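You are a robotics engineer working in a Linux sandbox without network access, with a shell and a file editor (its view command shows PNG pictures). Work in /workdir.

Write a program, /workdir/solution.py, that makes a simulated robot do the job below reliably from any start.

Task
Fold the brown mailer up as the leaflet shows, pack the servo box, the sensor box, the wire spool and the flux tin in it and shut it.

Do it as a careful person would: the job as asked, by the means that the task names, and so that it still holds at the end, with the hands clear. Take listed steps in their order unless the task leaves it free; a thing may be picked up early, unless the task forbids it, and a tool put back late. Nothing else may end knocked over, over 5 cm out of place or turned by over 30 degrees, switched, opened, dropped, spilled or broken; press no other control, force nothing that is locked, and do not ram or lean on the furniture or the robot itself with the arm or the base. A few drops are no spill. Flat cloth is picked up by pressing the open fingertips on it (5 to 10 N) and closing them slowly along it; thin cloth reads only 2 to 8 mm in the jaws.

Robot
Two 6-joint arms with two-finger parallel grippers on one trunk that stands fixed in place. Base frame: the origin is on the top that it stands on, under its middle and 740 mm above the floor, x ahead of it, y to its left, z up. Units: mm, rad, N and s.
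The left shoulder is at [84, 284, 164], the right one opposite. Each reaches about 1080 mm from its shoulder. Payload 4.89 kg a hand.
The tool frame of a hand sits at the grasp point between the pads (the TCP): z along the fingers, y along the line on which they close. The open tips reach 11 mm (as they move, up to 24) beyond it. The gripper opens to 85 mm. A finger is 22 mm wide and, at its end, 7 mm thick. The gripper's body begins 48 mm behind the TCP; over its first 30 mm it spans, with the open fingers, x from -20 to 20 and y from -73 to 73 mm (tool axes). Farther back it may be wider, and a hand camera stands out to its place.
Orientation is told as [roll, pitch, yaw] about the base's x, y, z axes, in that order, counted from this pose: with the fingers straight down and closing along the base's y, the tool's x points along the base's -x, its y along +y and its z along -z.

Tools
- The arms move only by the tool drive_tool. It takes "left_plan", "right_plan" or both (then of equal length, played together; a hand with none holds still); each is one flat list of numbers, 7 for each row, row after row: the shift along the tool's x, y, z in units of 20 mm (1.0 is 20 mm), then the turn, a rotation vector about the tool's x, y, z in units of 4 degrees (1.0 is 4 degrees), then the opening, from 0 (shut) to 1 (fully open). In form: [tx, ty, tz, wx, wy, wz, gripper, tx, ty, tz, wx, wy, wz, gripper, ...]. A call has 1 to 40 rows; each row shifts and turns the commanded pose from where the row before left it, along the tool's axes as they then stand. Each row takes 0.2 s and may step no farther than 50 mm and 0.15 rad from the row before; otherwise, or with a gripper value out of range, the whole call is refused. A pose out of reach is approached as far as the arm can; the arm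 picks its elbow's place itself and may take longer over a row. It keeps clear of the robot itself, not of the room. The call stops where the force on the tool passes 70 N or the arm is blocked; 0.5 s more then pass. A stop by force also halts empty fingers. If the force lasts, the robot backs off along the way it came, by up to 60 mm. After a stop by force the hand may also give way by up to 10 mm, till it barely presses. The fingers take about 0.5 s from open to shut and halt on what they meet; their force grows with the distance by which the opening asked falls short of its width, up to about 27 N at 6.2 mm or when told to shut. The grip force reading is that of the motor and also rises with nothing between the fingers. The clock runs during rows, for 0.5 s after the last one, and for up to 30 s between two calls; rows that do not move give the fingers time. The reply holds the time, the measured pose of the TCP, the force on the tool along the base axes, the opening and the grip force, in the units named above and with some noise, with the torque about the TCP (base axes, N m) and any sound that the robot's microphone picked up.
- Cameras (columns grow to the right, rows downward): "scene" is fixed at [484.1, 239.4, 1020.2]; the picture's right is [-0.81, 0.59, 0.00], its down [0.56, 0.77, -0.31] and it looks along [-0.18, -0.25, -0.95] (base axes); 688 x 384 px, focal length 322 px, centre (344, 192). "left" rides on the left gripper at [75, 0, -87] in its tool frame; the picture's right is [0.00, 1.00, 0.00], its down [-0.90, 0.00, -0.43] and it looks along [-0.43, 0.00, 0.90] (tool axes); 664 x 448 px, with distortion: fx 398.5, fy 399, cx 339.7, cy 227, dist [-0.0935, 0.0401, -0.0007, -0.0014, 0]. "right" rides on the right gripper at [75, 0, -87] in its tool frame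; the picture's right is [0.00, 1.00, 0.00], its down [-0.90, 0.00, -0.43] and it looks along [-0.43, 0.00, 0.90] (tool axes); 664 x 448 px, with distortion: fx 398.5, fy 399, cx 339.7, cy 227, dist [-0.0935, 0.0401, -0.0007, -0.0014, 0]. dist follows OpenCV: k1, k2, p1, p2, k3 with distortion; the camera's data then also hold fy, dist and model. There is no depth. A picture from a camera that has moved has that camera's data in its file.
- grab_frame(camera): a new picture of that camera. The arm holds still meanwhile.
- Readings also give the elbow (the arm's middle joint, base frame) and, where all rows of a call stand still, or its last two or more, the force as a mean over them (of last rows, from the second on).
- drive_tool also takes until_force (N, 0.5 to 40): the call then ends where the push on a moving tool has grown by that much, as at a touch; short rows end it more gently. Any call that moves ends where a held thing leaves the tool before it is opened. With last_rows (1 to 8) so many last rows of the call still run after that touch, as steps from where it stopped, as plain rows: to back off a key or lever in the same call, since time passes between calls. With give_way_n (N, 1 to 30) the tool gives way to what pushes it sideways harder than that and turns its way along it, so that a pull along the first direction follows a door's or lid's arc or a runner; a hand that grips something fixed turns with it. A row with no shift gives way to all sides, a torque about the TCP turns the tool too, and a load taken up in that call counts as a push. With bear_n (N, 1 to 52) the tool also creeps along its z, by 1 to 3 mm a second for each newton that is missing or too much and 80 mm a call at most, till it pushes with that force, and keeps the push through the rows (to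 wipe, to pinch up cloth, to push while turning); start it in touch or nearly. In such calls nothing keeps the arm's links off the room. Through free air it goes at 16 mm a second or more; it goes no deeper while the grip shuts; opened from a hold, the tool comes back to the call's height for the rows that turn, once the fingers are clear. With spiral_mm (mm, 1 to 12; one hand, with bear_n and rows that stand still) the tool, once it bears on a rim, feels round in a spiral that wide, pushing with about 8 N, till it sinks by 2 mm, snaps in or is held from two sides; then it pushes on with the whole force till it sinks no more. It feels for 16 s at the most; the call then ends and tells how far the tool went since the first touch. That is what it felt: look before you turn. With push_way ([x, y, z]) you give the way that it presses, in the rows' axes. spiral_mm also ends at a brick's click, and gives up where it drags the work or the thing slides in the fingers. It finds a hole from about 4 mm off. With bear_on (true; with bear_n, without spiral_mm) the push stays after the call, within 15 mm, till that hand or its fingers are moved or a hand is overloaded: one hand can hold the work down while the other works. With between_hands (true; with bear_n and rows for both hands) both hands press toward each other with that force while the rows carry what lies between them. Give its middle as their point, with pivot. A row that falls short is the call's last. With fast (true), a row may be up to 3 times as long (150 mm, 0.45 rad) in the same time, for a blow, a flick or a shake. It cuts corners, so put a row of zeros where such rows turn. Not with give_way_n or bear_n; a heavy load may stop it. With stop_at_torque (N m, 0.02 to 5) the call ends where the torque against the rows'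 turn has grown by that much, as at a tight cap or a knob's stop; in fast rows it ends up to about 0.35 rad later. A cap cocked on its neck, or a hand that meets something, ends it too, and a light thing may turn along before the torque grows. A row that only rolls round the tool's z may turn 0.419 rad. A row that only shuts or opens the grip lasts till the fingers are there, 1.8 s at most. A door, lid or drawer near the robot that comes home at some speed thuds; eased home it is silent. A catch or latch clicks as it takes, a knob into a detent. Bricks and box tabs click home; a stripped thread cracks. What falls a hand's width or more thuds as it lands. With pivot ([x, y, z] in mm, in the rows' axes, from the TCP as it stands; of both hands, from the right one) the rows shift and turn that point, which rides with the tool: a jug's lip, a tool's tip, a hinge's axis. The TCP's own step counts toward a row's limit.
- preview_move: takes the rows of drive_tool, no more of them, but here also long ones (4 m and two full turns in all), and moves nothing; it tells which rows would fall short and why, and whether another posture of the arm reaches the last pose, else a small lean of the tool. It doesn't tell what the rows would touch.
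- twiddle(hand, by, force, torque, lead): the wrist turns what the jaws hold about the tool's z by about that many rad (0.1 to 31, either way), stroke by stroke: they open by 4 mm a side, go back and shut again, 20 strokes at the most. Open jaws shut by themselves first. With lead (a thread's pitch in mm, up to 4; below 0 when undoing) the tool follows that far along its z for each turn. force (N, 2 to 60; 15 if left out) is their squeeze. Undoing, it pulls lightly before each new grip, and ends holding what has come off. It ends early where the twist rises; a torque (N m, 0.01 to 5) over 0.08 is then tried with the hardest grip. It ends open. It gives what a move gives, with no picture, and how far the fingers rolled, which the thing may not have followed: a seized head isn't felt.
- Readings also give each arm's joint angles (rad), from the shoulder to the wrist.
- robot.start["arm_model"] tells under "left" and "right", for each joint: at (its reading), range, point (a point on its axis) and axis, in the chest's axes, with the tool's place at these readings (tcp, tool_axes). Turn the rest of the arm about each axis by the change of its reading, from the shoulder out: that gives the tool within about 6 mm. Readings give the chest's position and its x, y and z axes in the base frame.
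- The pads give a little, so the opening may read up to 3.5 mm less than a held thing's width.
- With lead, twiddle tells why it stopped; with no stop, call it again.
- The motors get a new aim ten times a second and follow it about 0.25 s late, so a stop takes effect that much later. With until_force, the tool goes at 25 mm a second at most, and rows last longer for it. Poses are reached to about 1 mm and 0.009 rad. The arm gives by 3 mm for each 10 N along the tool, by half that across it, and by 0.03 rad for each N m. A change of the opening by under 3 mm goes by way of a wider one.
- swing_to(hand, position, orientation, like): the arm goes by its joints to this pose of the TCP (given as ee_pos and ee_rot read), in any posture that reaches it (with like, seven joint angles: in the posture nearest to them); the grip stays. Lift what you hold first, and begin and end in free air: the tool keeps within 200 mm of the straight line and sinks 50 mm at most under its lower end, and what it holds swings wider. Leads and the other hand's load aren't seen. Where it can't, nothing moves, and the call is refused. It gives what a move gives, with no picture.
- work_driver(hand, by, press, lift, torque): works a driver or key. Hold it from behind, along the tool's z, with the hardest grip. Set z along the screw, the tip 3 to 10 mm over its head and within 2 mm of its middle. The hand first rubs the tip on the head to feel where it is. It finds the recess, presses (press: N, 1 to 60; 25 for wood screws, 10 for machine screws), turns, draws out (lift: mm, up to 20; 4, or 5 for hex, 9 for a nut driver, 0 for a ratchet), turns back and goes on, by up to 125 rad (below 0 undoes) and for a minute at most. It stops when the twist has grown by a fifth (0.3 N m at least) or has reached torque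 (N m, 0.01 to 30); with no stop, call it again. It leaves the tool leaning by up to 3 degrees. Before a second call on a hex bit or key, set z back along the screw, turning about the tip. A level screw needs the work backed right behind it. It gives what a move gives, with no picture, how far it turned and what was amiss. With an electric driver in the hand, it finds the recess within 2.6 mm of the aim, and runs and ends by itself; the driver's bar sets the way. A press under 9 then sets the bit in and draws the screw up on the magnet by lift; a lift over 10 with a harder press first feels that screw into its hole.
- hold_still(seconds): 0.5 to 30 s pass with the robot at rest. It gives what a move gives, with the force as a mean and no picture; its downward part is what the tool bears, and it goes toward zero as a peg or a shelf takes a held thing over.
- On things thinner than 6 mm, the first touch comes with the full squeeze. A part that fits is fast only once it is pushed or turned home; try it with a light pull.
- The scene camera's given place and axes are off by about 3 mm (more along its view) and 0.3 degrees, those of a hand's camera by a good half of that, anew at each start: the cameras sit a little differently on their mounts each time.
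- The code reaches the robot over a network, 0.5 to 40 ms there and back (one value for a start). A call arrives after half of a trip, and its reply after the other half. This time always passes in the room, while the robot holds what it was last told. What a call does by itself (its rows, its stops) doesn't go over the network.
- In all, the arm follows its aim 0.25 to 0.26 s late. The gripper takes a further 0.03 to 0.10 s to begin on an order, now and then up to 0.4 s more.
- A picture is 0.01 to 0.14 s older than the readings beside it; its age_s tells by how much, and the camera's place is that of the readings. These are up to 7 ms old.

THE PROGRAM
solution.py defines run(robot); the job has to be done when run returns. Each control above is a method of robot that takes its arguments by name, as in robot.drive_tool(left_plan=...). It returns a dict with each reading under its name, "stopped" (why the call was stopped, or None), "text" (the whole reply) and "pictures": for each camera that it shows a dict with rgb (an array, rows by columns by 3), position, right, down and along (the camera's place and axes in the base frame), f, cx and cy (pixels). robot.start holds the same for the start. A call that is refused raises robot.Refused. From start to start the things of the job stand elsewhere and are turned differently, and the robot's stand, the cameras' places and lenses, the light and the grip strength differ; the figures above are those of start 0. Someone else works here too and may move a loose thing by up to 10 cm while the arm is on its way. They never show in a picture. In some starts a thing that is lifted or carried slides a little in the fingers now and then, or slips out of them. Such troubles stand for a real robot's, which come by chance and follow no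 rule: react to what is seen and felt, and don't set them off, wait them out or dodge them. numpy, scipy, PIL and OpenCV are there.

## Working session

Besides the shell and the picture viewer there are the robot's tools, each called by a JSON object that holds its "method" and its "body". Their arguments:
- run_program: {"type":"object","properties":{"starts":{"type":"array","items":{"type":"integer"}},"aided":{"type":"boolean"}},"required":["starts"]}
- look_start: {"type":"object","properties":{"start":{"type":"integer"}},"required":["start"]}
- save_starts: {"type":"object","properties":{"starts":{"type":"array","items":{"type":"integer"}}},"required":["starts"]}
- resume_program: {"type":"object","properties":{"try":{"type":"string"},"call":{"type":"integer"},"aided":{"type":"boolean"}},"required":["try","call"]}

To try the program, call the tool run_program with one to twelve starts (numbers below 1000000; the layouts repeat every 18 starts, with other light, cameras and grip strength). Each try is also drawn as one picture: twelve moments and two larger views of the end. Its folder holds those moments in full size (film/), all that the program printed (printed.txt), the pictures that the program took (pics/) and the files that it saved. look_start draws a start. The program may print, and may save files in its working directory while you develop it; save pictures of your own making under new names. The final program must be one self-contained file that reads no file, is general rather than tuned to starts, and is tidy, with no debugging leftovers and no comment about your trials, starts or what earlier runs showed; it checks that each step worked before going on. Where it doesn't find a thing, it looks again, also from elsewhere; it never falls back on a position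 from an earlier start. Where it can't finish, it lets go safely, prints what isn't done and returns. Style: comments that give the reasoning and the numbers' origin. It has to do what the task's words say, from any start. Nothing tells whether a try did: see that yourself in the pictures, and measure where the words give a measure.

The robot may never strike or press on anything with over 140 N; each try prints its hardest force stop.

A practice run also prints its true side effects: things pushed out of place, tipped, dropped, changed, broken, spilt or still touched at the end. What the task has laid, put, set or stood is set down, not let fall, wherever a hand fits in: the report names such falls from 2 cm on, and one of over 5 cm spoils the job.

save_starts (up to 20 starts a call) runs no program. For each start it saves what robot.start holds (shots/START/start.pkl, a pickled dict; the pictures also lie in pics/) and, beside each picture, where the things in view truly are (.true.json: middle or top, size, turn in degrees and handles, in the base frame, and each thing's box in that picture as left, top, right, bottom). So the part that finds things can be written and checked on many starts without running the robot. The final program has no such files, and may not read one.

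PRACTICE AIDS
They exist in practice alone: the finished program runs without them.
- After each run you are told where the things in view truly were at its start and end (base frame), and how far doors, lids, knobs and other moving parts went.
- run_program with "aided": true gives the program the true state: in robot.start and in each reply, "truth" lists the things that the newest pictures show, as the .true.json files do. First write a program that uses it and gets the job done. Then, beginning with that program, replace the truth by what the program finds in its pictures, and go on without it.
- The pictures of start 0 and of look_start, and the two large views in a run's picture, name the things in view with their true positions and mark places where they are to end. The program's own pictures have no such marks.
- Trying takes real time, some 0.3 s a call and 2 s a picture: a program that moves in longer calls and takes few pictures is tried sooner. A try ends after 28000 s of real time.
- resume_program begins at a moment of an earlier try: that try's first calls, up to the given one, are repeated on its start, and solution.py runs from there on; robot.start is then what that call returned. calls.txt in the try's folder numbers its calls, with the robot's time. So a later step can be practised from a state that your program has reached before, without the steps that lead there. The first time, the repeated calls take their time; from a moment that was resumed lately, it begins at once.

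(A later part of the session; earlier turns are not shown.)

View /workdir/pics/lay0.png

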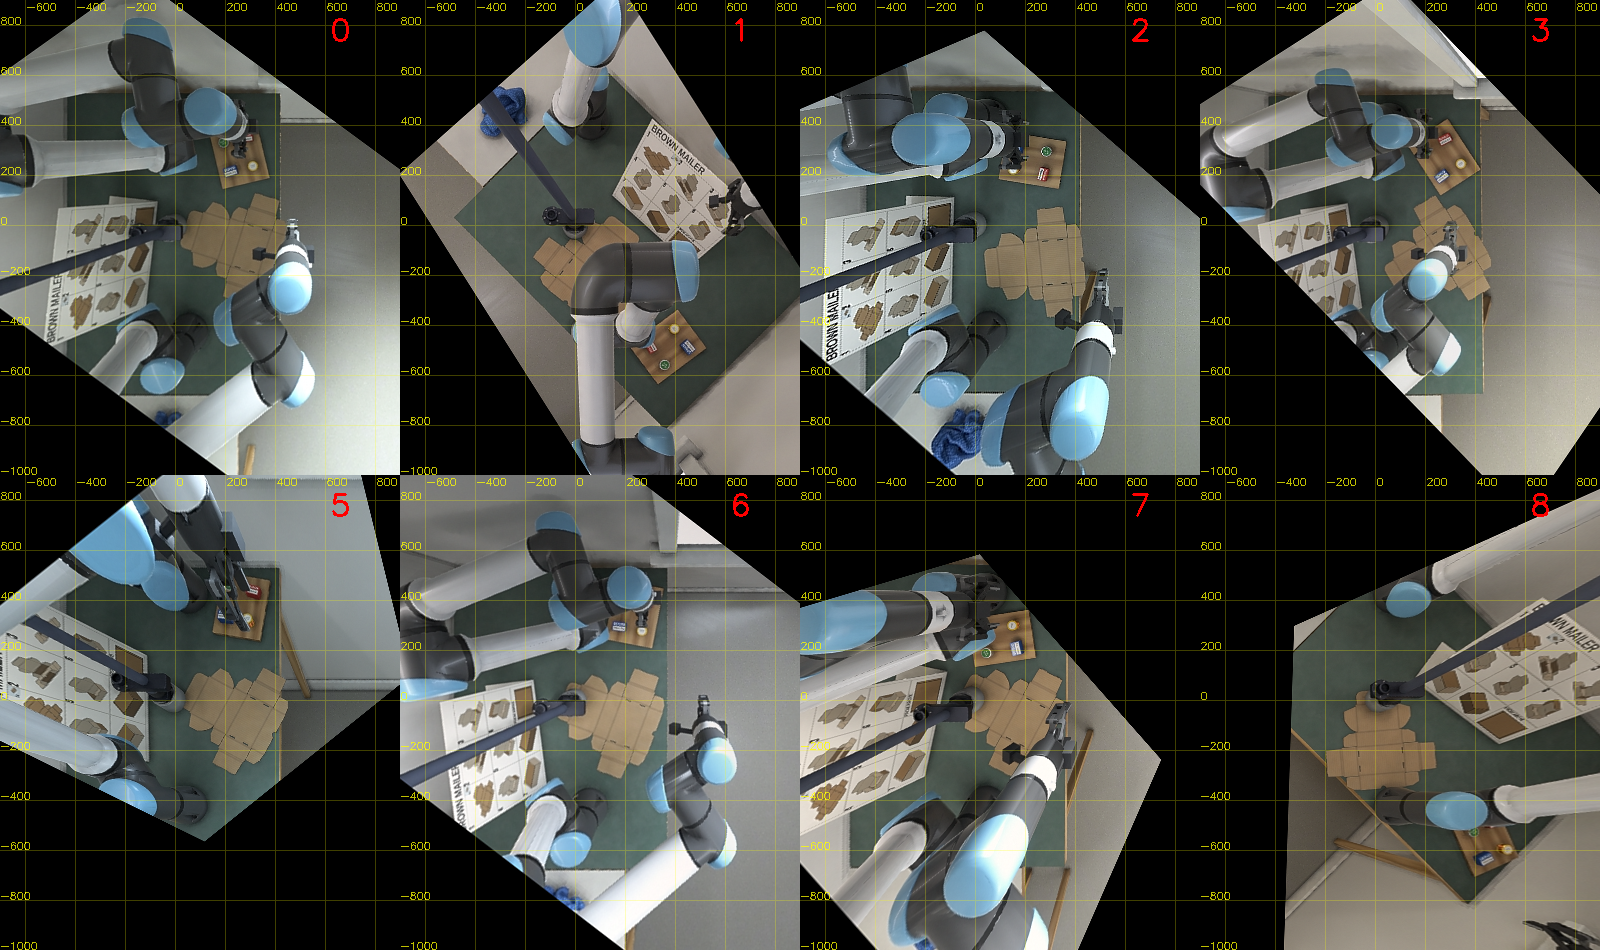

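View /workdir/pics/lay1.png

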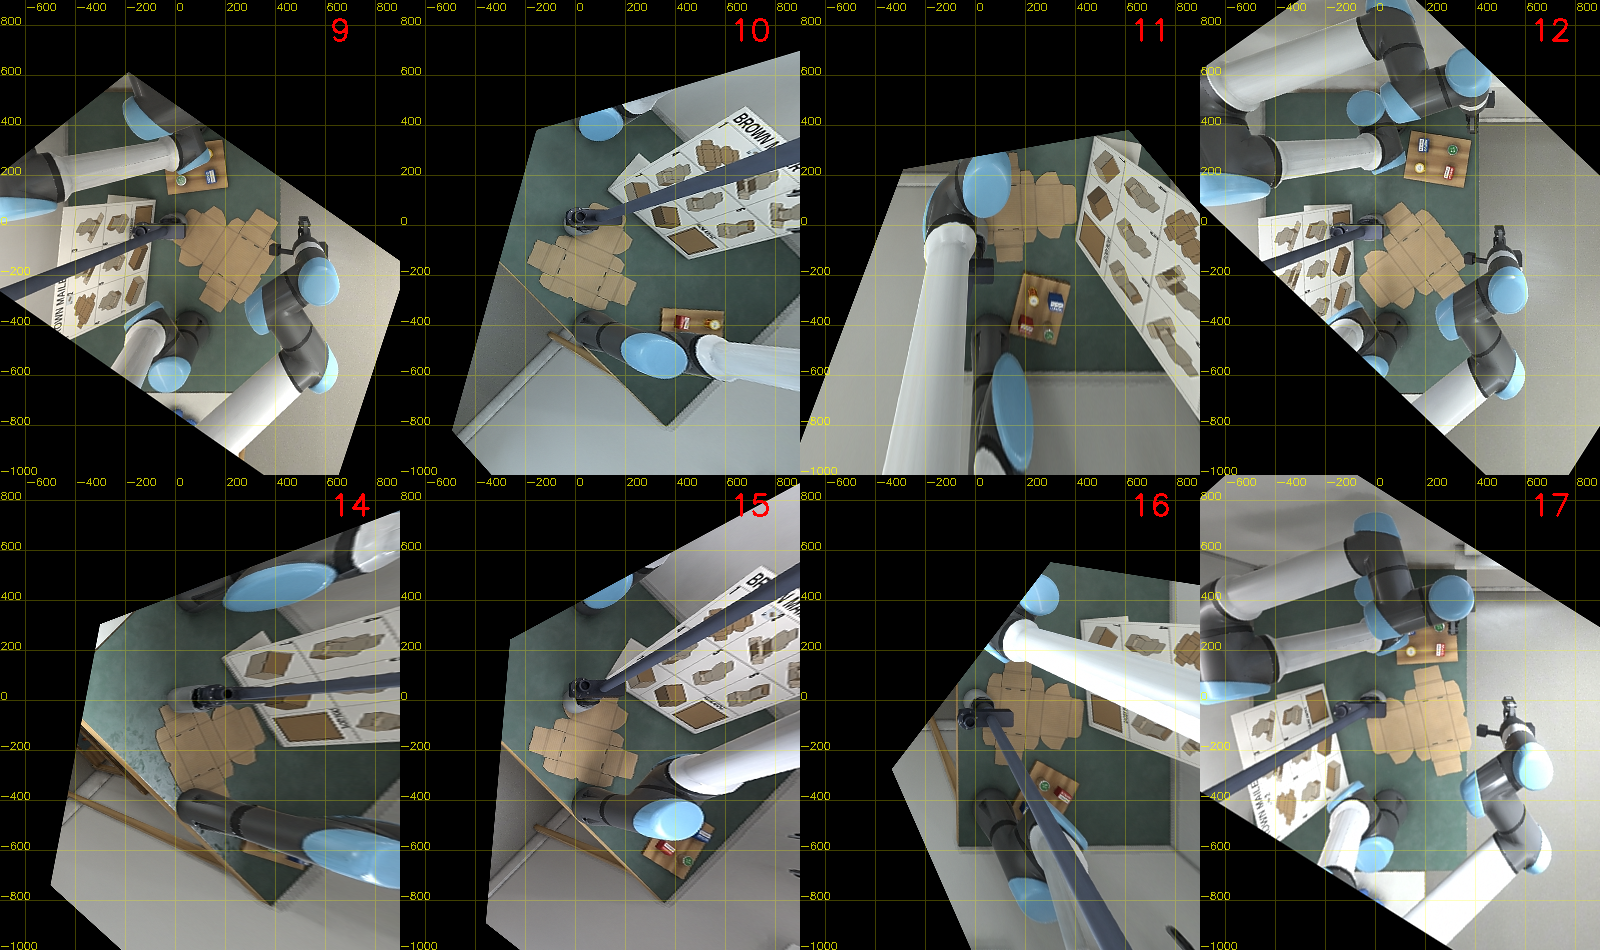

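View /workdir/pics/o1.png

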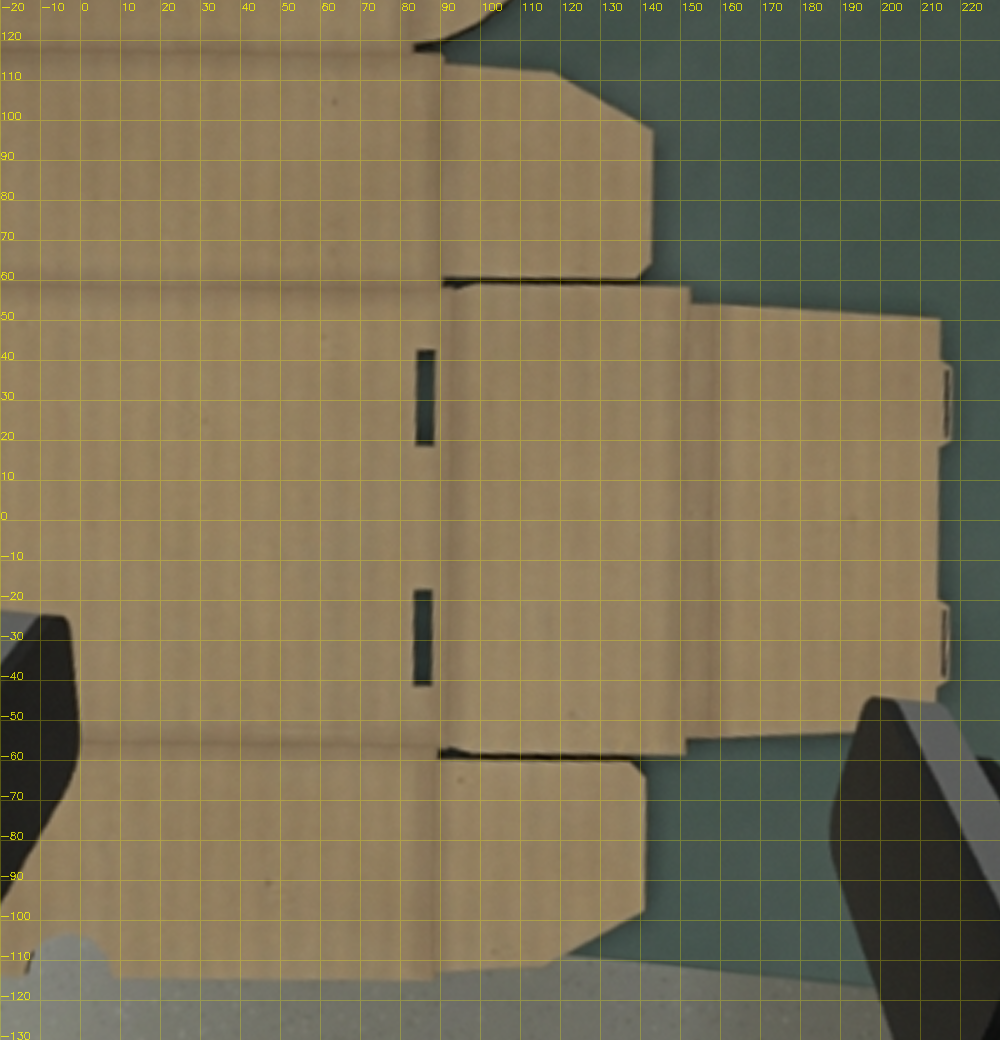

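View /workdir/pics/o2.png

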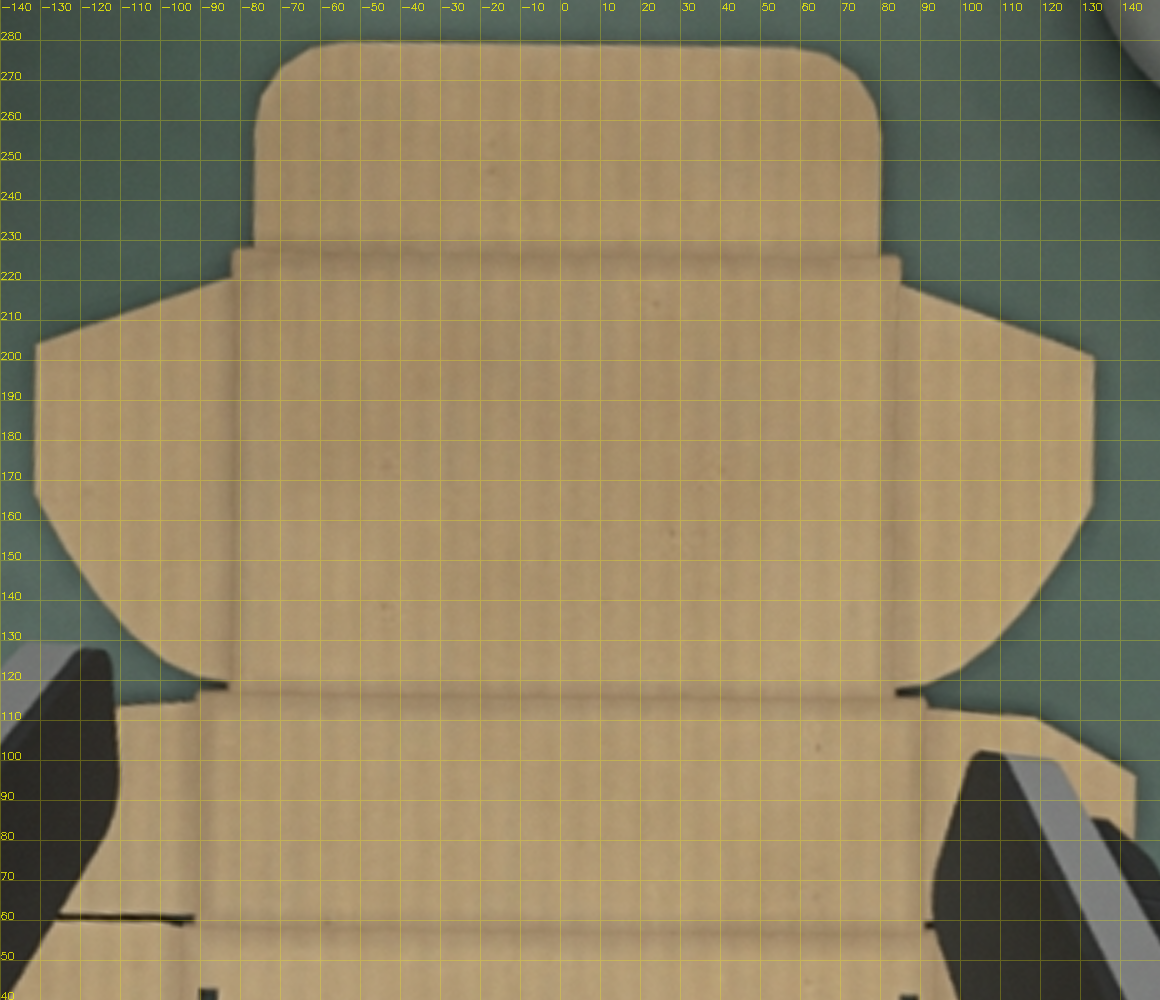

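```bash
cd /workdir; cat > dev/base0.py <<'E'
import numpy as np, json, pickle, time
from scipy.spatial.transform import Rotation as Rot
np.set_printoptions(precision=1,suppress=True,linewidth=200)
R0=np.diag([-1.,1.,-1.])
def rot_of(rpy): return Rot.from_euler('xyz',rpy).as_matrix()@R0
def rpy_of(R): return Rot.from_matrix(R@R0.T).as_euler('xyz')
def RV(v): return Rot.from_rotvec(v).as_matrix()
def unit(v): v=np.asarray(v,float); return v/np.linalg.norm(v)
def frame(z,y):
    z=unit(z); y=np.asarray(y,float); y=unit(y-z*(y@z)); return np.column_stack([np.cross(y,z),y,z])
D=np.radians
HANDS=('left','right')
class Bot:
    def __init__(s,robot):
        s.r=robot; s.last=robot.start; s.grip={h:min(1,s.last[h+'_gripper_width']/85) for h in HANDS}
        s.cmd={h:s.pose(h) for h in HANDS}; s.T={}; s.note(robot.start); s.c=None; s.verbose=True
    def note(s,l):
        s.seen=set()
        for t in l.get('truth',[]): s.T[t['name']]=t; s.seen.add(t['name'])
    def mailer(s):
        t=s.T['brown mailer']; s.c=np.array(t['centre'],float); s.c[2]=0; s.M=RV([0,0,D(t['yaw'])])
    def P(s,*p): return s.c+s.M@np.array(p,float)
    def V(s,*p): return s.M@np.array(p,float)
    def pose(s,h): return np.array(s.last[h+'_ee_pos'],float),rot_of(s.last[h+'_ee_rot'])
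    def rows(s,h,way,step=40,turn=.12):
        p,R=s.cmd[h]; out=[]; g=s.grip[h]
        for w in way:
            q,Q=np.array(w[0],float),w[1]
            if len(w)>2 and w[2] is not None: g=w[2]
            rv=Rot.from_matrix(R.T@Q).as_rotvec()
            n=int(max(1,np.ceil(np.linalg.norm(q-p)/step),np.ceil(np.linalg.norm(rv)/turn)))
            d=(q-p)/n
            for i in range(n):
                out.append(list(R.T@d/20)+list(np.degrees(rv/n)/4)+[g]); R=R@RV(rv/n)
            p=q
        s.grip[h]=g; s.cmd[h]=(p,R)
        return out
    def go(s,h,way,step=40,turn=.12,**k):
        rows=s.rows(h,way,step,turn)
        for i in range(0,len(rows),40):
            s.last=s.r.drive_tool(**{h+'_plan':[float(x) for r in rows[i:i+40] for x in r]},**k)
            if s.last['stopped']: break
        l=s.last; s.note(l)
        if l['stopped']: s.cmd[h]=s.pose(h)
        if s.verbose: s.say(h)
        return l
    def say(s,h):
        l=s.last; p,R=s.pose(h); F=np.array(l[h+'_force'])
        if s.c is not None: e=s.M.T@(p-s.cmd[h][0]); p=s.M.T@(p-s.c); F=s.M.T@F
        else: e=p-s.cmd[h][0]
        print(h[0],'t',l['time'],'p',p,'err',e,'F',F,'w',l[h+'_gripper_width'],'g',l[h+'_grip_force'],l['stopped'] or '',l.get('sound',''),s.angles())
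    def angles(s):
        out=[]
        for n,t in s.T.items():
            if 'now' in t and abs(t['now'])>.5: out.append(''.join(w[0] for w in n.split()[2:]).upper()+('' if n in s.seen else '?')+'=%d'%t['now'])
        m=s.T.get('brown mailer')
        if m and s.c is not None: out.append('m%s y%d t%d'%(s.M.T@(np.array(m['centre'])-s.c),m['yaw'],m['tilt']))
        return ' '.join(out)
    def look(s,cam):
        r=s.r.grab_frame(camera=cam); s.note(r); print('  look',cam,s.angles()); return r
    def hold(s,t=1):
        s.last=s.r.hold_still(seconds=t); s.note(s.last); return s.last
E
cat > dev/e2.py <<'E'
def run(robot):
    b=Bot(robot); b.mailer(); P,V=b.P,b.V
    Rr=frame([0,0,-1],V(1,0,0))
    b.go('right',[(P(-225,0,150),Rr,0)])
    b.go('right',[(P(-225,0,40),Rr,0)])
    l=b.go('right',[(P(-225,0,15),Rr,0)],step=2,until_force=4); print(l['text'])
    b.hold(1); b.say('right')
    z0=b.pose('right')[0][2]
    b.go('right',[(P(-225,0,z0+1.2),Rr,0)])
    Rl=frame(V(-.5,0,-1),V(1,0,0))
    b.go('left',[(P(30,0,200),Rl,0)])
    b.go('left',[(P(30,0,40),Rl,0)])
    b.go('left',[(P(30,0,15),Rl,0)],step=2,until_force=4)
    l=b.go('left',[b.cmd['left']]*5,bear_n=15,bear_on=True); print(l['text'])
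    b.look('left'); b.look('right')
    b.go('right',[(P(-215,0,z0+1.2),Rr,0)],step=1,until_force=5)
    b.hold(1); b.say('right')
    p0=b.M.T@(b.cmd['right'][0]-b.c)
    r=120.5
    for a in [3,6,10,20,30,45,60,75,90]:
        b.go('right',[(P(p0[0]+r*(1-np.cos(D(a)))+1,0,p0[2]+r*np.sin(D(a))*(1 if a<21 else .9)),Rr,0)]*3,step=4)
    b.look('left'); b.look('scene')
    b.go('right',[(P(-200,0,150),Rr,0)]*3)
    b.look('left'); b.look('right')
E
cat dev/base0.py dev/e2.py > solution.py
```

```text
(no output)
```

{"method": "run_program", "body": {"starts": [2], "aided": true}}

```text
start 2: the program ran to its end; ended at 41 s after 27 calls; force stops 0; side effects: mailer is still touched; picture: runs/003_start2/film.png
truly, at the start (base frame, mm): brown mailer middle [323.0, -148.0, 2.0], turned 96.0 degrees; servo box middle [182.0, 310.0, 17.0], turned -95.0 degrees; brown mailer inside top [319.0, -149.0, 3.0], turned 96.0 degrees; sensor box middle [282.0, 203.0, 17.0], turned -105.0 degrees; wire spool middle [168.0, 221.0, 17.0], turned -99.0 degrees; flux tin middle [296.0, 292.0, 17.0], turned -79.0 degrees; packing board middle [234.0, 256.0, 4.0], turned -99.0 degrees; brown mailer right front ear middle [395.0, -26.0, 2.0], turned to -0.0 degrees (shut 90.0, open 0.0); brown mailer front wall middle [408.0, -140.0, 2.0], turned to -0.0 degrees (shut 90.0, open 0.0); brown mailer left front ear middle [418.0, -254.0, 2.0], turned to -0.0 degrees (shut 90.0, open 0.0); brown mailer right outer wall middle [311.0, -26.0, 2.0], turned to -0.0 degrees (shut 90.0, open 0.0); brown mailer right wall top middle [308.0, 6.0, 2.0], turned to 0.0 degrees (shut 90.0, open 0.0); brown mailer right inner wall middle [305.0, 38.0, 2.0], turned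 to 0.0 degrees (shut 90.0, open 0.0); brown mailer left outer wall middle [335.0, -270.0, 2.0], turned to -0.0 degrees (shut 90.0, open 0.0); brown mailer left wall top middle [338.0, -302.0, 2.0], turned to 0.0 degrees (shut 90.0, open 0.0); brown mailer right back ear middle [228.0, -42.0, 2.0], turned to 0.0 degrees (shut 90.0, open 0.0)
truly, at the end (base frame, mm): brown mailer middle [324.0, -150.0, 2.0], turned 96.0 degrees; servo box middle [182.0, 310.0, 17.0], turned -95.0 degrees; brown mailer inside top [320.0, -151.0, 3.0], turned 96.0 degrees; sensor box middle [282.0, 203.0, 17.0], turned -105.0 degrees; wire spool middle [168.0, 221.0, 17.0], turned -99.0 degrees; flux tin middle [296.0, 292.0, 17.0], turned -79.0 degrees; brown mailer front wall middle [409.0, -142.0, 2.0], turned to 0.0 degrees (shut 90.0, open 0.0); brown mailer back wall middle [238.0, -159.0, 2.0], turned to 0.0 degrees (shut 90.0, open 0.0); brown mailer right outer wall middle [312.0, -29.0, 2.0], turned to 0.0 degrees (shut 90.0, open 0.0); brown mailer right front ear middle [396.0, -28.0, 2.0], turned to 0.0 degrees (shut 90.0, open 0.0); brown mailer right back ear middle [229.0, -44.0, 2.0], turned to 0.0 degrees (shut 90.0, open 0.0); brown mailer right wall top middle [309.0, 4.0, 2.0], turned to -0.0 degrees (shut 90.0, open 0.0); brown mailer left inner wall middle [342.0, -336.0, 2.0], turned to 0.7 degrees (shut 90.0, open 0.0); brown mailer left wall top middle [339.0, -305.0, 2.0], turned to 0.6 degrees (shut 90.0, open 0.0); brown mailer left outer wall middle [336.0, -272.0, 2.0], turned to 0.0 degrees (shut 90.0, open 0.0); brown mailer right inner wall middle [306.0, 35.0, 2.0], turned to -0.0 degrees (shut 90.0, open 0.0)
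truly, parts that move: brown mailer right front ear turns from 90 (shut) to 0 (open) degrees: -0 at the start, -0 to -0 on the way, 0 at the end; brown mailer front wall turns from 90 (shut) to 0 (open) degrees: -0 at the start, -0 to -0 on the way, 0 at the end; brown mailer left front ear turns from 90 (shut) to 0 (open) degrees: -0 at the start, -0 to -0 on the way, 0 at the end; brown mailer right outer wall turns from 90 (shut) to 0 (open) degrees: -0 at the start, -0 to -0 on the way, 0 at the end; brown mailer right wall top turns from 90 (shut) to 0 (open) degrees: 0 at the start, 0 to 0 on the way, -0 at the end; brown mailer right inner wall turns from 90 (shut) to 0 (open) degrees: 0 at the start, 0 to 0 on the way, -0 at the end; brown mailer left outer wall turns from 90 (shut) to 0 (open) degrees: -0 at the start, -0 to 5.5 on the way, 0 at the end; brown mailer left wall top turns from 90 (shut) to 0 (open) degrees: 0 at the start, 0 to 4.1 on the way, 0.6 at the end
: [0.775, 0.464, 0.0, 2.15, 2.985, 1.283, 0.93]
left_elbow: [188.8, 282.0, 545.7]
right_ee_pos: [346.5, -372.1, 24.9]
right_ee_rot: [0.001, 0.002, 0.106]
right_force: [-0.6, -0.2, 0.0]
right_mean force: [-0.09, -0.01, -0.26]
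right_torque: [0.0, -0.01, 0.0]
right_gripper_width: 0.0
right_grip_force: 19.9
right_joint angles: [-0.312, -0.176, 0.0, 2.681, 2.503, 1.573, -0.419]
right_elbow: [-10.1, -389.0, 581.7]
left joints allow a turn about the tool's z of: [3.84, -2.094]
chest position: [-0.1, 0.0, 163.9]
chest axes: [[1.0, 0.0, 0.0001], [0.0, 1.0, 0.0], [-0.0001, 0.0, 1.0]]
  look left m[-2.1 -0.8  2. ] y96 t0
  look right m[-2.1 -0.8  2. ] y96 t0
r t 19.3 p [-221.9   -0.1   25.6] err [0. 0. 0.] F [-1.8 -0.3 -0.4] w 0.0 g 20.1 stopped in row 7 (right hand): the force on the tool changed by as much as was asked; the commanded pose now lies on the row's line, as far along as the tool got  m[-2.1 -0.8  2. ] y96 t0
r t 20.8 p [-221.9   -0.1   25.6] err [0. 0. 0.] F [-1.4 -0.7 -0.4] w 0.0 g 20.7   m[-2.1 -0.8  2. ] y96 t0
r t 22.1 p [-222.     0.2   29.5] err [-1.2  0.2 -2.4] F [-2.2 -2.  -0.4] w 0.0 g 20.4   LOW=1 LWT=0 LIW=0 m[-2.1 -0.8  2. ] y96 t0
r t 23.5 p [-220.9    0.5   36.8] err [-0.6  0.5 -1.4] F [-3.4 -0.4  0.2] w 0.0 g 20.2   LOW=2 LWT=2 LIW=2 m[-2.1 -0.8  2. ] y96 t0
r t 25.0 p [-219.8   -0.    45.3] err [-0.7 -0.  -1.2] F [-1.3  0.6  0. ] w 0.0 g 20.2   LOW=5 LWT=4 LIW=3 m[-2.1 -0.8  2. ] y96 t0
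r t 27.1 p [-214.7   -0.6   66.3] err [-1.1 -0.6 -0.5] F [ 0.9 -0.4 -0.1] w 0.0 g 19.9   LWT=0 LIW=0 m[-2.1 -0.8  2. ] y96 t0
r t 28.9 p [-204.8    0.9   79.2] err [-0.   0.9 -0.6] F [-0.7 -0.2  0.3] w 0.0 g 20.4   LWT=0 LIW=0 m[-2.1 -0.8  2. ] y96 t0
r t 31.4 p [-186.     0.3  101.8] err [-0.4  0.3 -0.5] F [-0.6  0.4 -0.4] w 0.0 g 20.3   LWT=0 LIW=0 m[-2.1 -0.8  2. ] y96 t0
r t 33.9 p [-160.4    0.1  119.8] err [0.3 0.1 0.3] F [-0.2  0.8  0.4] w 0.0 g 20.7   LWT=0 LIW=0 m[-2.1 -0.8  2. ] y96 t0
r t 36.5 p [-131.6    0.8  131.1] err [-0.   0.8  0.7] F [ 0.3 -0.   0.5] w 0.0 g 19.5   LWT=0 LIW=0 m[-2.1 -0.8  2. ] y96 t0
r t 39.0 p [-99.6   0.  135. ] err [0.8 0.  0.9] F [0.1 0.4 0.4] w 0.0 g 20.7   LWT=0 LIW?=0 m[-2.1 -0.8  2. ] y96 t0
  look left LWT=0 LIW?=0 m[-2.1 -0.8  2. ] y96 t0
  look scene LWT=0 LIW?=0 m[-2.1 -0.8  2. ] y96 t0
r t 40.6 p [-200.8    1.8  149. ] err [-0.8  1.8 -1. ] F [-0.  -0.2 -0.6] w 0.0 g 20.1   LWT=0 LIW=0 m[-2.1 -0.8  2. ] y96 t0
  look left LWT=0 LIW=0 m[-2.1 -0.8  2. ] y96 t0
  look right LWT=0 LIW=0 m[-2.1 -0.8  2. ] y96 t0
```

```bash
cd /workdir; grep -E '^(r t|l t|  look|stop|the )' runs/003_start2/printed.txt | cut -c1-260 | head -14; grep -v -E '^(r t|l t|  look|left_|right_|chest)' runs/003_start2/printed.txt; ls runs/003_start2/pics
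```

```text
r t 2.6 p [-227.     3.   148.9] err [-2.   3.  -1.1] F [-0.1 -0.6  0. ] w 0.0 g 20.2   m[0. 0. 2.] y96 t0
r t 3.8 p [-221.6    1.8   40.5] err [3.4 1.8 0.5] F [-0.2 -0.3 -0.6] w 0.0 g 20.1   m[0. 0. 2.] y96 t0
r t 6.5 p [-224.9   -0.4   24.1] err [0. 0. 0.] F [-0.   0.6  0.8] w 0.0 g 20.6 stopped in row 11 (right hand): the force on the tool changed by as much as was asked; the commanded pose now lies on the row's line, as far along as the tool got  m[0. 0. 2.] y96 
stopped in row 11 (right hand): the force on the tool changed by as much as was asked; the commanded pose now lies on the row's line, as far along as the tool got
r t 8.0 p [-225.    -0.5   24. ] err [-0.1 -0.1 -0.1] F [0.5 0.4 0.6] w 0.0 g 20.8   m[0. 0. 2.] y96 t0
r t 8.8 p [-225.5    0.2   24.8] err [-0.5  0.2 -0.4] F [ 1.1 -0.   0.3] w 0.0 g 20.3   m[0. 0. 2.] y96 t0
l t 11.8 p [ 31.1   1.7 200. ] err [1.1 1.7 0. ] F [-0.  -0.2  0.5] w 0.0 g 19.8   m[0. 0. 2.] y96 t0
l t 13.2 p [30.2 -2.9 40.2] err [ 0.2 -2.9  0.2] F [ 0.5  1.1 -0.8] w 0.0 g 20.4   m[0. 0. 2.] y96 t0
l t 15.7 p [30.7 -0.5 26.1] err [0. 0. 0.] F [ 0.7 -0.1  0.3] w 0.0 g 20.4 stopped in row 10 (left hand): the force on the tool changed by as much as was asked; the commanded pose now lies on the row's line, as far along as the tool got  m[0. 0. 2.] y96 t0
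l t 17.2 p [27.7 -0.9 25.2] err [-3.1 -0.4 -0.9] F [ 4.7  0.4 11.8] w 0.0 g 20.0   m[-2.1 -0.8  2. ] y96 t0
  look left m[-2.1 -0.8  2. ] y96 t0
  look right m[-2.1 -0.8  2. ] y96 t0
r t 19.3 p [-221.9   -0.1   25.6] err [0. 0. 0.] F [-1.8 -0.3 -0.4] w 0.0 g 20.1 stopped in row 7 (right hand): the force on the tool changed by as much as was asked; the commanded pose now lies on the row's line, as far along as the tool got  m[-2.1 -0.8  2. 
r t 20.8 p [-221.9   -0.1   25.6] err [0. 0. 0.] F [-1.4 -0.7 -0.4] w 0.0 g 20.7   m[-2.1 -0.8  2. ] y96 t0
time: 6.5
right joints allow a turn about the tool's z of: [3.316, -2.618]
stopped in row 11 (right hand): the force on the tool changed by as much as was asked; the commanded pose now lies on the row's line, as far along as the tool got
time: 17.2
left joints allow a turn about the tool's z of: [3.84, -2.094]
000_left.json
000_left.png
000_right.json
000_right.png
000_scene.json
000_scene.png
013_left.json
013_left.png
014_right.json
014_right.png
030_left.json
030_left.png
031_scene.json
031_scene.png
033_left.json
033_left.png
034_right.json
034_right.png
```

View /workdir/runs/003_start2/film.png

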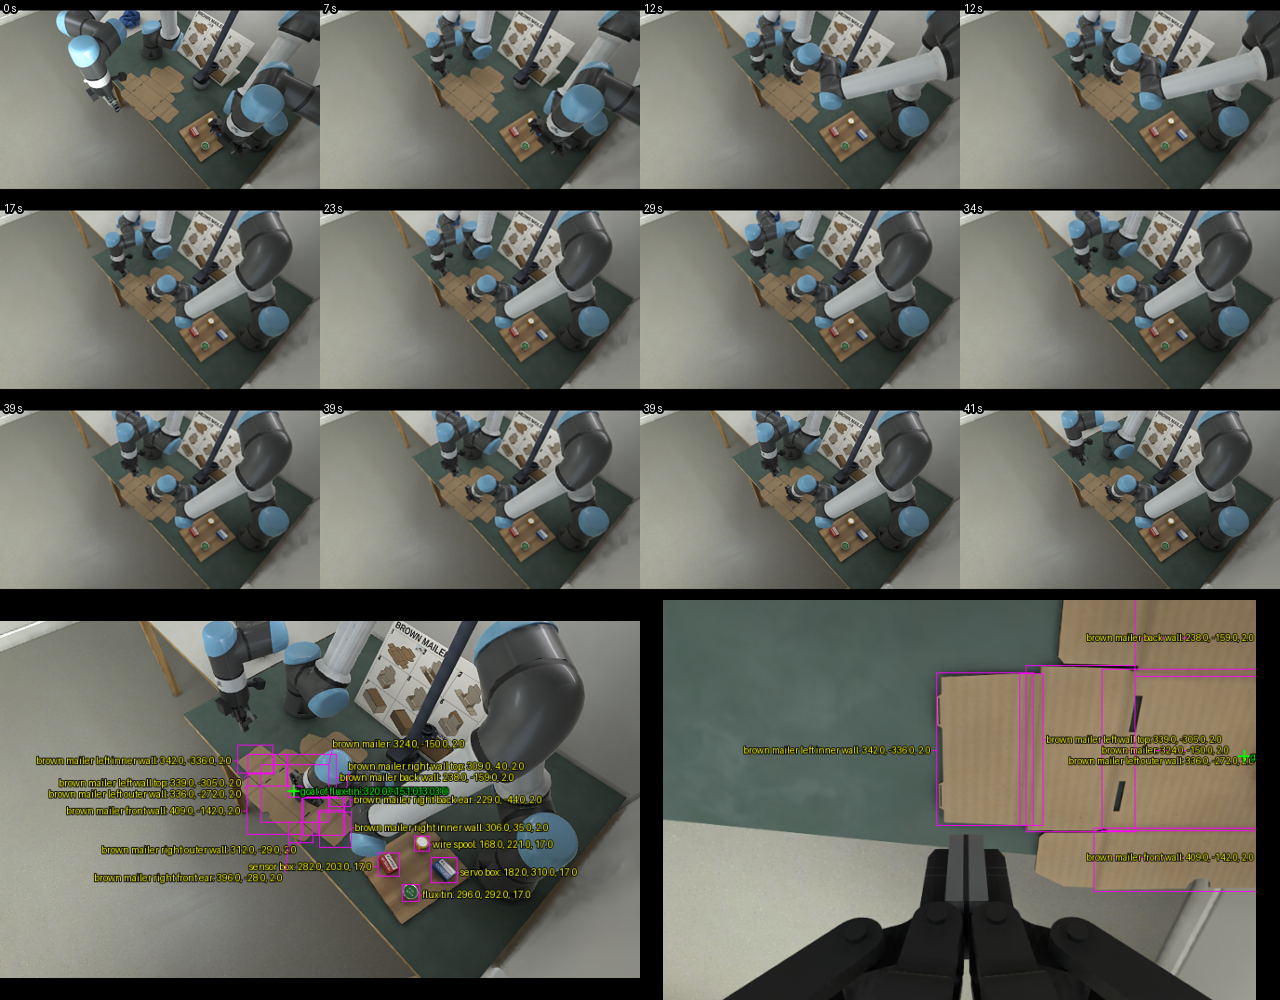

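```bash
cd /workdir; cat runs/003_start2/calls.txt | head -14; cat > dev/e3.py <<'E'
def run(robot):
    b=Bot(robot); b.c=np.array([324.,-150,0]); b.M=RV([0,0,D(96)]); P,V=b.P,b.V
    Rr=frame([0,0,-1],V(1,0,0))
    def tip(u,v,w): return (P(u,v,w+24),Rr,0)
    b.look('scene')
    b.go('right',[tip(-215,0,1.2)],step=1,until_force=5)
    b.go('right',[tip(-217.5,0,8),tip(-214,0,16),tip(-208,0,26)],step=3)
    b.go('right',[tip(-190,0,30)],step=3)
    for u in [-170,-150,-130,-110,-100]:
        b.go('right',[tip(u,0,35)]*4,step=4)
    b.look('left'); b.look('scene')
    b.go('right',[tip(-200,0,35),tip(-240,0,120)],step=10)
    b.look('right')
    b.hold(5); b.say('right')
    b.hold(20); b.say('right')
    # left front ear
    b.go('right',[tip(-165,-80,30)],step=20)
    b.go('right',[tip(-155,-80,1.2)]*3,step=10)
    b.go('right',[tip(-140,-80,1.2)],step=1,until_force=5)
    p=b.M.T@(b.cmd['right'][0]-b.c)
    b.go('right',[tip(p[0]+2,-80,6),tip(p[0]+5,-80,12),tip(p[0]+12,-80,18)],step=2)
    for u in [-120,-110,-100,-90,-80]:
        b.go('right',[tip(u,-80,25)]*4,step=4)
    b.look('left'); b.look('right')
    b.go('right',[tip(-150,-80,25),tip(-150,-80,130)],step=10)
    b.look('right')
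    b.hold(10); b.say('right')
E
cat dev/base0.py dev/e3.py > solution.py
```

```text
1 2.6 s drive_tool
2 3.8 s drive_tool
3 6.5 s drive_tool
4 8.0 s hold_still
5 8.8 s drive_tool
6 11.8 s drive_tool
7 13.2 s drive_tool
8 15.7 s drive_tool
9 17.2 s drive_tool
10 17.2 s grab_frame
11 17.3 s grab_frame
12 19.3 s drive_tool
13 20.8 s hold_still
14 22.1 s drive_tool
```

{"method": "resume_program", "body": {"try": "runs/003_start2", "call": 9, "aided": true}}

```text
start 2: the program ran to its end; ended at 99 s after 29 calls; force stops 0; side effects: mailer is still touched; picture: runs/004_start2/film.png
truly, at the start (base frame, mm): brown mailer middle [323.0, -148.0, 2.0], turned 96.0 degrees; servo box middle [182.0, 310.0, 17.0], turned -95.0 degrees; brown mailer inside top [319.0, -149.0, 3.0], turned 96.0 degrees; sensor box middle [282.0, 203.0, 17.0], turned -105.0 degrees; wire spool middle [168.0, 221.0, 17.0], turned -99.0 degrees; flux tin middle [296.0, 292.0, 17.0], turned -79.0 degrees; packing board middle [234.0, 256.0, 4.0], turned -99.0 degrees; brown mailer right front ear middle [395.0, -26.0, 2.0], turned to -0.0 degrees (shut 90.0, open 0.0); brown mailer front wall middle [408.0, -140.0, 2.0], turned to -0.0 degrees (shut 90.0, open 0.0); brown mailer left front ear middle [418.0, -254.0, 2.0], turned to -0.0 degrees (shut 90.0, open 0.0); brown mailer right outer wall middle [311.0, -26.0, 2.0], turned to -0.0 degrees (shut 90.0, open 0.0); brown mailer right wall top middle [308.0, 6.0, 2.0], turned to 0.0 degrees (shut 90.0, open 0.0); brown mailer right inner wall middle [305.0, 38.0, 2.0], turned to 0.0 degrees (shut 90.0, open 0.0); brown mailer left outer wall middle [335.0, -270.0, 2.0], turned to -0.0 degrees (shut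 90.0, open 0.0); brown mailer left wall top middle [338.0, -302.0, 2.0], turned to 0.0 degrees (shut 90.0, open 0.0); brown mailer right back ear middle [228.0, -42.0, 2.0], turned to 0.0 degrees (shut 90.0, open 0.0)
truly, at the end (base frame, mm): brown mailer middle [323.0, -144.0, 2.0], turned 96.0 degrees; servo box middle [182.0, 310.0, 17.0], turned -95.0 degrees; brown mailer inside top [319.0, -145.0, 3.0], turned 96.0 degrees; sensor box middle [282.0, 203.0, 17.0], turned -105.0 degrees; wire spool middle [168.0, 221.0, 17.0], turned -99.0 degrees; flux tin middle [296.0, 292.0, 17.0], turned -79.0 degrees; brown mailer front wall middle [408.0, -136.0, 2.0], turned to 0.0 degrees (shut 90.0, open 0.0); brown mailer back wall middle [238.0, -153.0, 2.0], turned to 0.0 degrees (shut 90.0, open 0.0); brown mailer right outer wall middle [311.0, -22.0, 2.0], turned to 0.1 degrees (shut 90.0, open 0.0); brown mailer right front ear middle [395.0, -22.0, 2.0], turned to 0.1 degrees (shut 90.0, open 0.0); brown mailer right back ear middle [228.0, -39.0, 2.0], turned to 0.1 degrees (shut 90.0, open 0.0); brown mailer right wall top middle [307.0, 10.0, 2.0], turned to -0.0 degrees (shut 90.0, open 0.0); brown mailer left outer wall middle [336.0, -266.0, 2.0], turned to 0.1 degrees (shut 90.0, open 0.0); brown mailer left front ear middle [419.0, -250.0, 2.0], turned to 0.0 degrees (shut 90.0, open 0.0); brown mailer left back ear middle [251.0, -267.0, 2.0], turned to 0.0 degrees (shut 90.0, open 0.0); brown mailer right inner wall middle [304.0, 41.0, 2.0], turned to 0.0 degrees (shut 90.0, open 0.0)
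truly, parts that move: brown mailer right front ear turns from 90 (shut) to 0 (open) degrees: -0 at the start, -0 to 0.1 on the way, 0.1 at the end; brown mailer front wall turns from 90 (shut) to 0 (open) degrees: -0 at the start, -0 to 0.2 on the way, 0 at the end; brown mailer left front ear turns from 90 (shut) to 0 (open) degrees: -0 at the start, -0 to -0 on the way, 0 at the end; brown mailer right outer wall turns from 90 (shut) to 0 (open) degrees: -0 at the start, -0 to 0.2 on the way, 0.1 at the end; brown mailer right wall top turns from 90 (shut) to 0 (open) degrees: 0 at the start, 0 to 0 on the way, -0 at the end; brown mailer right inner wall turns from 90 (shut) to 0 (open) degrees: 0 at the start, 0 to 0 on the way, 0 at the end; brown mailer left outer wall turns from 90 (shut) to 0 (open) degrees: -0 at the start, -0 to 0.2 on the way, 0.1 at the end; brown mailer left wall top turns from 90 (shut) to 0 (open) degrees: 0 at the start, -1.1 to 12.8 on the way, -1 at the end
 y96 t0
r t 28.0 p [-150.3    0.2   59.7] err [-0.3  0.2  0.7] F [ 1.  -0.7  0.3] w 0.0 g 20.2   LIW=2 LWT=-1 m[7.1 0.3 2. ] y96 t0
r t 30.3 p [-129.5    0.6   60.1] err [0.5 0.6 1.1] F [-0.1  1.3  0.6] w 0.0 g 20.2   LIW=2 LWT=-1 m[6.1 0.4 2. ] y96 t0
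r t 32.7 p [-110.3    1.3   60. ] err [-0.3  1.3  1. ] F [-0.2 -0.3  0.1] w 0.0 g 20.4   LIW=2 LWT=-1 m[6.1 0.4 2. ] y96 t0
r t 34.4 p [-99.9   0.5  60.1] err [0.1 0.5 1.1] F [ 1.  -0.   0.2] w 0.0 g 19.8   LIW=2 LWT=-1 m[6.1 0.4 2. ] y96 t0
  look left LIW=2 LWT=-1 m[6.1 0.4 2. ] y96 t0
  look scene LIW=2 LWT=-1 m[6.1 0.4 2. ] y96 t0
r t 39.2 p [-239.8    1.6  144.7] err [0.2 1.6 0.7] F [ 0.9  0.4 -0.3] w 0.0 g 20.0   LIW=2 LWT?=-1 m[6.1 0.4 2. ] y96 t0
  look right LIW=2 LWT?=-1 m[6.1 0.4 2. ] y96 t0
r t 44.8 p [-239.8    1.5  144.5] err [0.2 1.5 0.5] F [-0.1  0.1 -0.1] w 0.0 g 20.4   LIW=2 LWT?=-1 m[6.1 0.4 2. ] y96 t0
r t 65.3 p [-239.8    1.5  144.5] err [0.2 1.5 0.5] F [ 0.2 -0.4  0.3] w 0.0 g 19.6   LIW=2 LWT?=-1 m[6.1 0.4 2. ] y96 t0
r t 67.4 p [-163.1  -79.6   54.7] err [1.9 0.4 0.7] F [-0.1  0.6 -0.1] w 0.0 g 20.2   LIW=2 LWT=-1 m[6.1 0.4 2. ] y96 t0
r t 69.2 p [-155.4  -79.4   25.5] err [-0.4  0.6  0.3] F [-0.7  0.2 -0.1] w 0.0 g 20.1   LIW=2 LWT=-1 m[6.1 0.4 2. ] y96 t0
r t 72.7 p [-139.1  -78.9   26.7] err [0.9 1.1 1.5] F [-1.2 -0.4  2. ] w 0.0 g 20.0   LIW=2 LWT=-1 m[6.1 0.4 2. ] y96 t0
r t 75.6 p [-128.   -78.5   42.7] err [-0.   1.5  0.7] F [ 0.9  0.9 -0.7] w 0.0 g 20.3   LIW=2 LWT=-1 m[6.1 0.4 2. ] y96 t0
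r t 77.4 p [-120.3  -79.4   50.1] err [-0.3  0.6  1.1] F [0.4 0.2 0.1] w 0.0 g 20.1   LIW=2 LWT=-1 m[6.1 0.4 2. ] y96 t0
r t 79.1 p [-110.7  -79.4   49.7] err [-0.7  0.6  0.7] F [ 0.5  0.1 -0.2] w 0.0 g 19.9   LIW=2 LWT=-1 m[6.1 0.4 2. ] y96 t0
r t 80.8 p [-101.1  -79.5   50.4] err [-1.1  0.5  1.4] F [ 0.7 -1.1  0.1] w 0.0 g 19.8   LIW=2 LWT=-1 m[6.1 0.4 2. ] y96 t0
r t 82.6 p [-91.3 -80.3  49.5] err [-1.3 -0.3  0.5] F [0.2 0.4 0. ] w 0.0 g 20.5   LIW=2 LWT=-1 m[6.1 0.4 2. ] y96 t0
r t 84.3 p [-80.6 -80.   49.6] err [-0.6 -0.   0.6] F [ 0.7 -0.5  0.5] w 0.0 g 19.9   LIW=2 LWT=-1 m[6.1 0.4 2. ] y96 t0
  look left LIW=2 LWT=-1 m[6.1 0.4 2. ] y96 t0
  look right LIW=2 LWT=-1 m[6.1 0.4 2. ] y96 t0
r t 88.5 p [-152.   -78.6  154.5] err [-2.   1.4  0.5] F [-0.6  0.2  0.2] w 0.0 g 20.6   LIW?=2 LWT?=-1 m[6.1 0.4 2. ] y96 t0
  look right LIW?=2 LWT?=-1 m[6.1 0.4 2. ] y96 t0
r t 99.1 p [-152.3  -78.6  154.1] err [-2.3  1.4  0.1] F [-0.  -0.2 -0.2] w 0.0 g 20.5   LIW?=2 LWT?=-1 m[6.1 0.4 2. ] y96 t0
```

```bash
cd /workdir; head -8 runs/004_start2/printed.txt | cut -c1-300
```

```text
  look scene m[-1.   0.1  2. ] y96 t0
r t 19.1 p [-220.4    0.2   24.9] err [0. 0. 0.] F [-2.1 -0.6 -0.2] w 0.0 g 20.0 stopped in row 7 (right hand): the force on the tool changed by as much as was asked; the commanded pose now lies on the row's line, as far along as the tool got  m[-1.   0.1  2. ] y96 t0
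r t 21.6 p [-211.9   -0.3   51.3] err [-3.9 -0.3  1.3] F [-12.7   1.    4.9] w 0.0 g 20.1   LIW=14 LWT=12 m[0. 0. 2.] y96 t0
r t 23.5 p [-189.4    0.8   55.6] err [0.6 0.8 1.6] F [0.3 0.7 0.6] w 0.0 g 20.3   LIW=2 LWT=-1 m[7.1 0.3 2. ] y96 t0
r t 25.9 p [-169.9   -0.    59.5] err [ 0.1 -0.   0.5] F [-0.7  0.6  0.4] w 0.0 g 19.9   LIW=2 LWT=-1 m[7.1 0.3 2. ] y96 t0
r t 28.0 p [-150.3    0.2   59.7] err [-0.3  0.2  0.7] F [ 1.  -0.7  0.3] w 0.0 g 20.2   LIW=2 LWT=-1 m[7.1 0.3 2. ] y96 t0
r t 30.3 p [-129.5    0.6   60.1] err [0.5 0.6 1.1] F [-0.1  1.3  0.6] w 0.0 g 20.2   LIW=2 LWT=-1 m[6.1 0.4 2. ] y96 t0
r t 32.7 p [-110.3    1.3   60. ] err [-0.3  1.3  1. ] F [-0.2 -0.3  0.1] w 0.0 g 20.4   LIW=2 LWT=-1 m[6.1 0.4 2. ] y96 t0
```

```bash
cd /workdir; cat > dev/e4.py <<'E'
def run(robot):
    t0=time.time()
    b=Bot(robot); b.c=np.array([324.,-150,0]); b.M=RV([0,0,D(96)]); P,V=b.P,b.V
    b.look('scene')
    Rr=frame(V(0.3,0,-1),V(1,0,0))
    def tip(u,v,w,R=None):
        R=Rr if R is None else R
        return (P(u,v,w)-24*R[:,2],R,0)
    b.go('right',[tip(-225,0,60),tip(-50,-135,60),tip(-50,-135,-8)],step=20)
    b.look('left')
    b.go('right',[tip(-50,-120,-8)],step=2,until_force=3)
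    b.look('right')
    def meanF():
        l=b.hold(1.); print('   mean',b.M.T@np.array(l['right_mean force'])*10,b.angles())
    def back():
        p=b.M.T@(b.cmd['right'][0]+24*Rr[:,2]-b.c)
        b.go('right',[tip(-50,-135,p[2])],step=10); b.look('right')
    p=b.M.T@(b.cmd['right'][0]+24*Rr[:,2]-b.c)
    r=-56.4-p[1]-11
    print('r',r,time.time()-t0)
    def arc(a): return tip(-50,-56.4-11-(r-.5)*np.cos(D(a)),-8+r*np.sin(D(a)))
    for a in [10,20,30,40]:
        b.go('right',[arc(x) for x in np.arange(a-8,a+1,2)],step=4); meanF()
    for v in [-100,-90,-80,-70]:
        b.go('right',[tip(-50,v,28)],step=3); meanF()
    b.go('right',[tip(-50,-135,20)],step=6); b.hold(1); b.look('right'); b.hold(5); b.say('right')
    print(time.time()-t0)
    b.go('right',[tip(-50,-55,30)],step=5); meanF(); b.look('scene')
    b.go('right',[tip(-50,-135,20)],step=6); b.hold(1); b.look('right'); b.hold(5); b.say('right')
    print(time.time()-t0)
E
cat dev/base0.py dev/e4.py > solution.py
```

```text
(no output)
```

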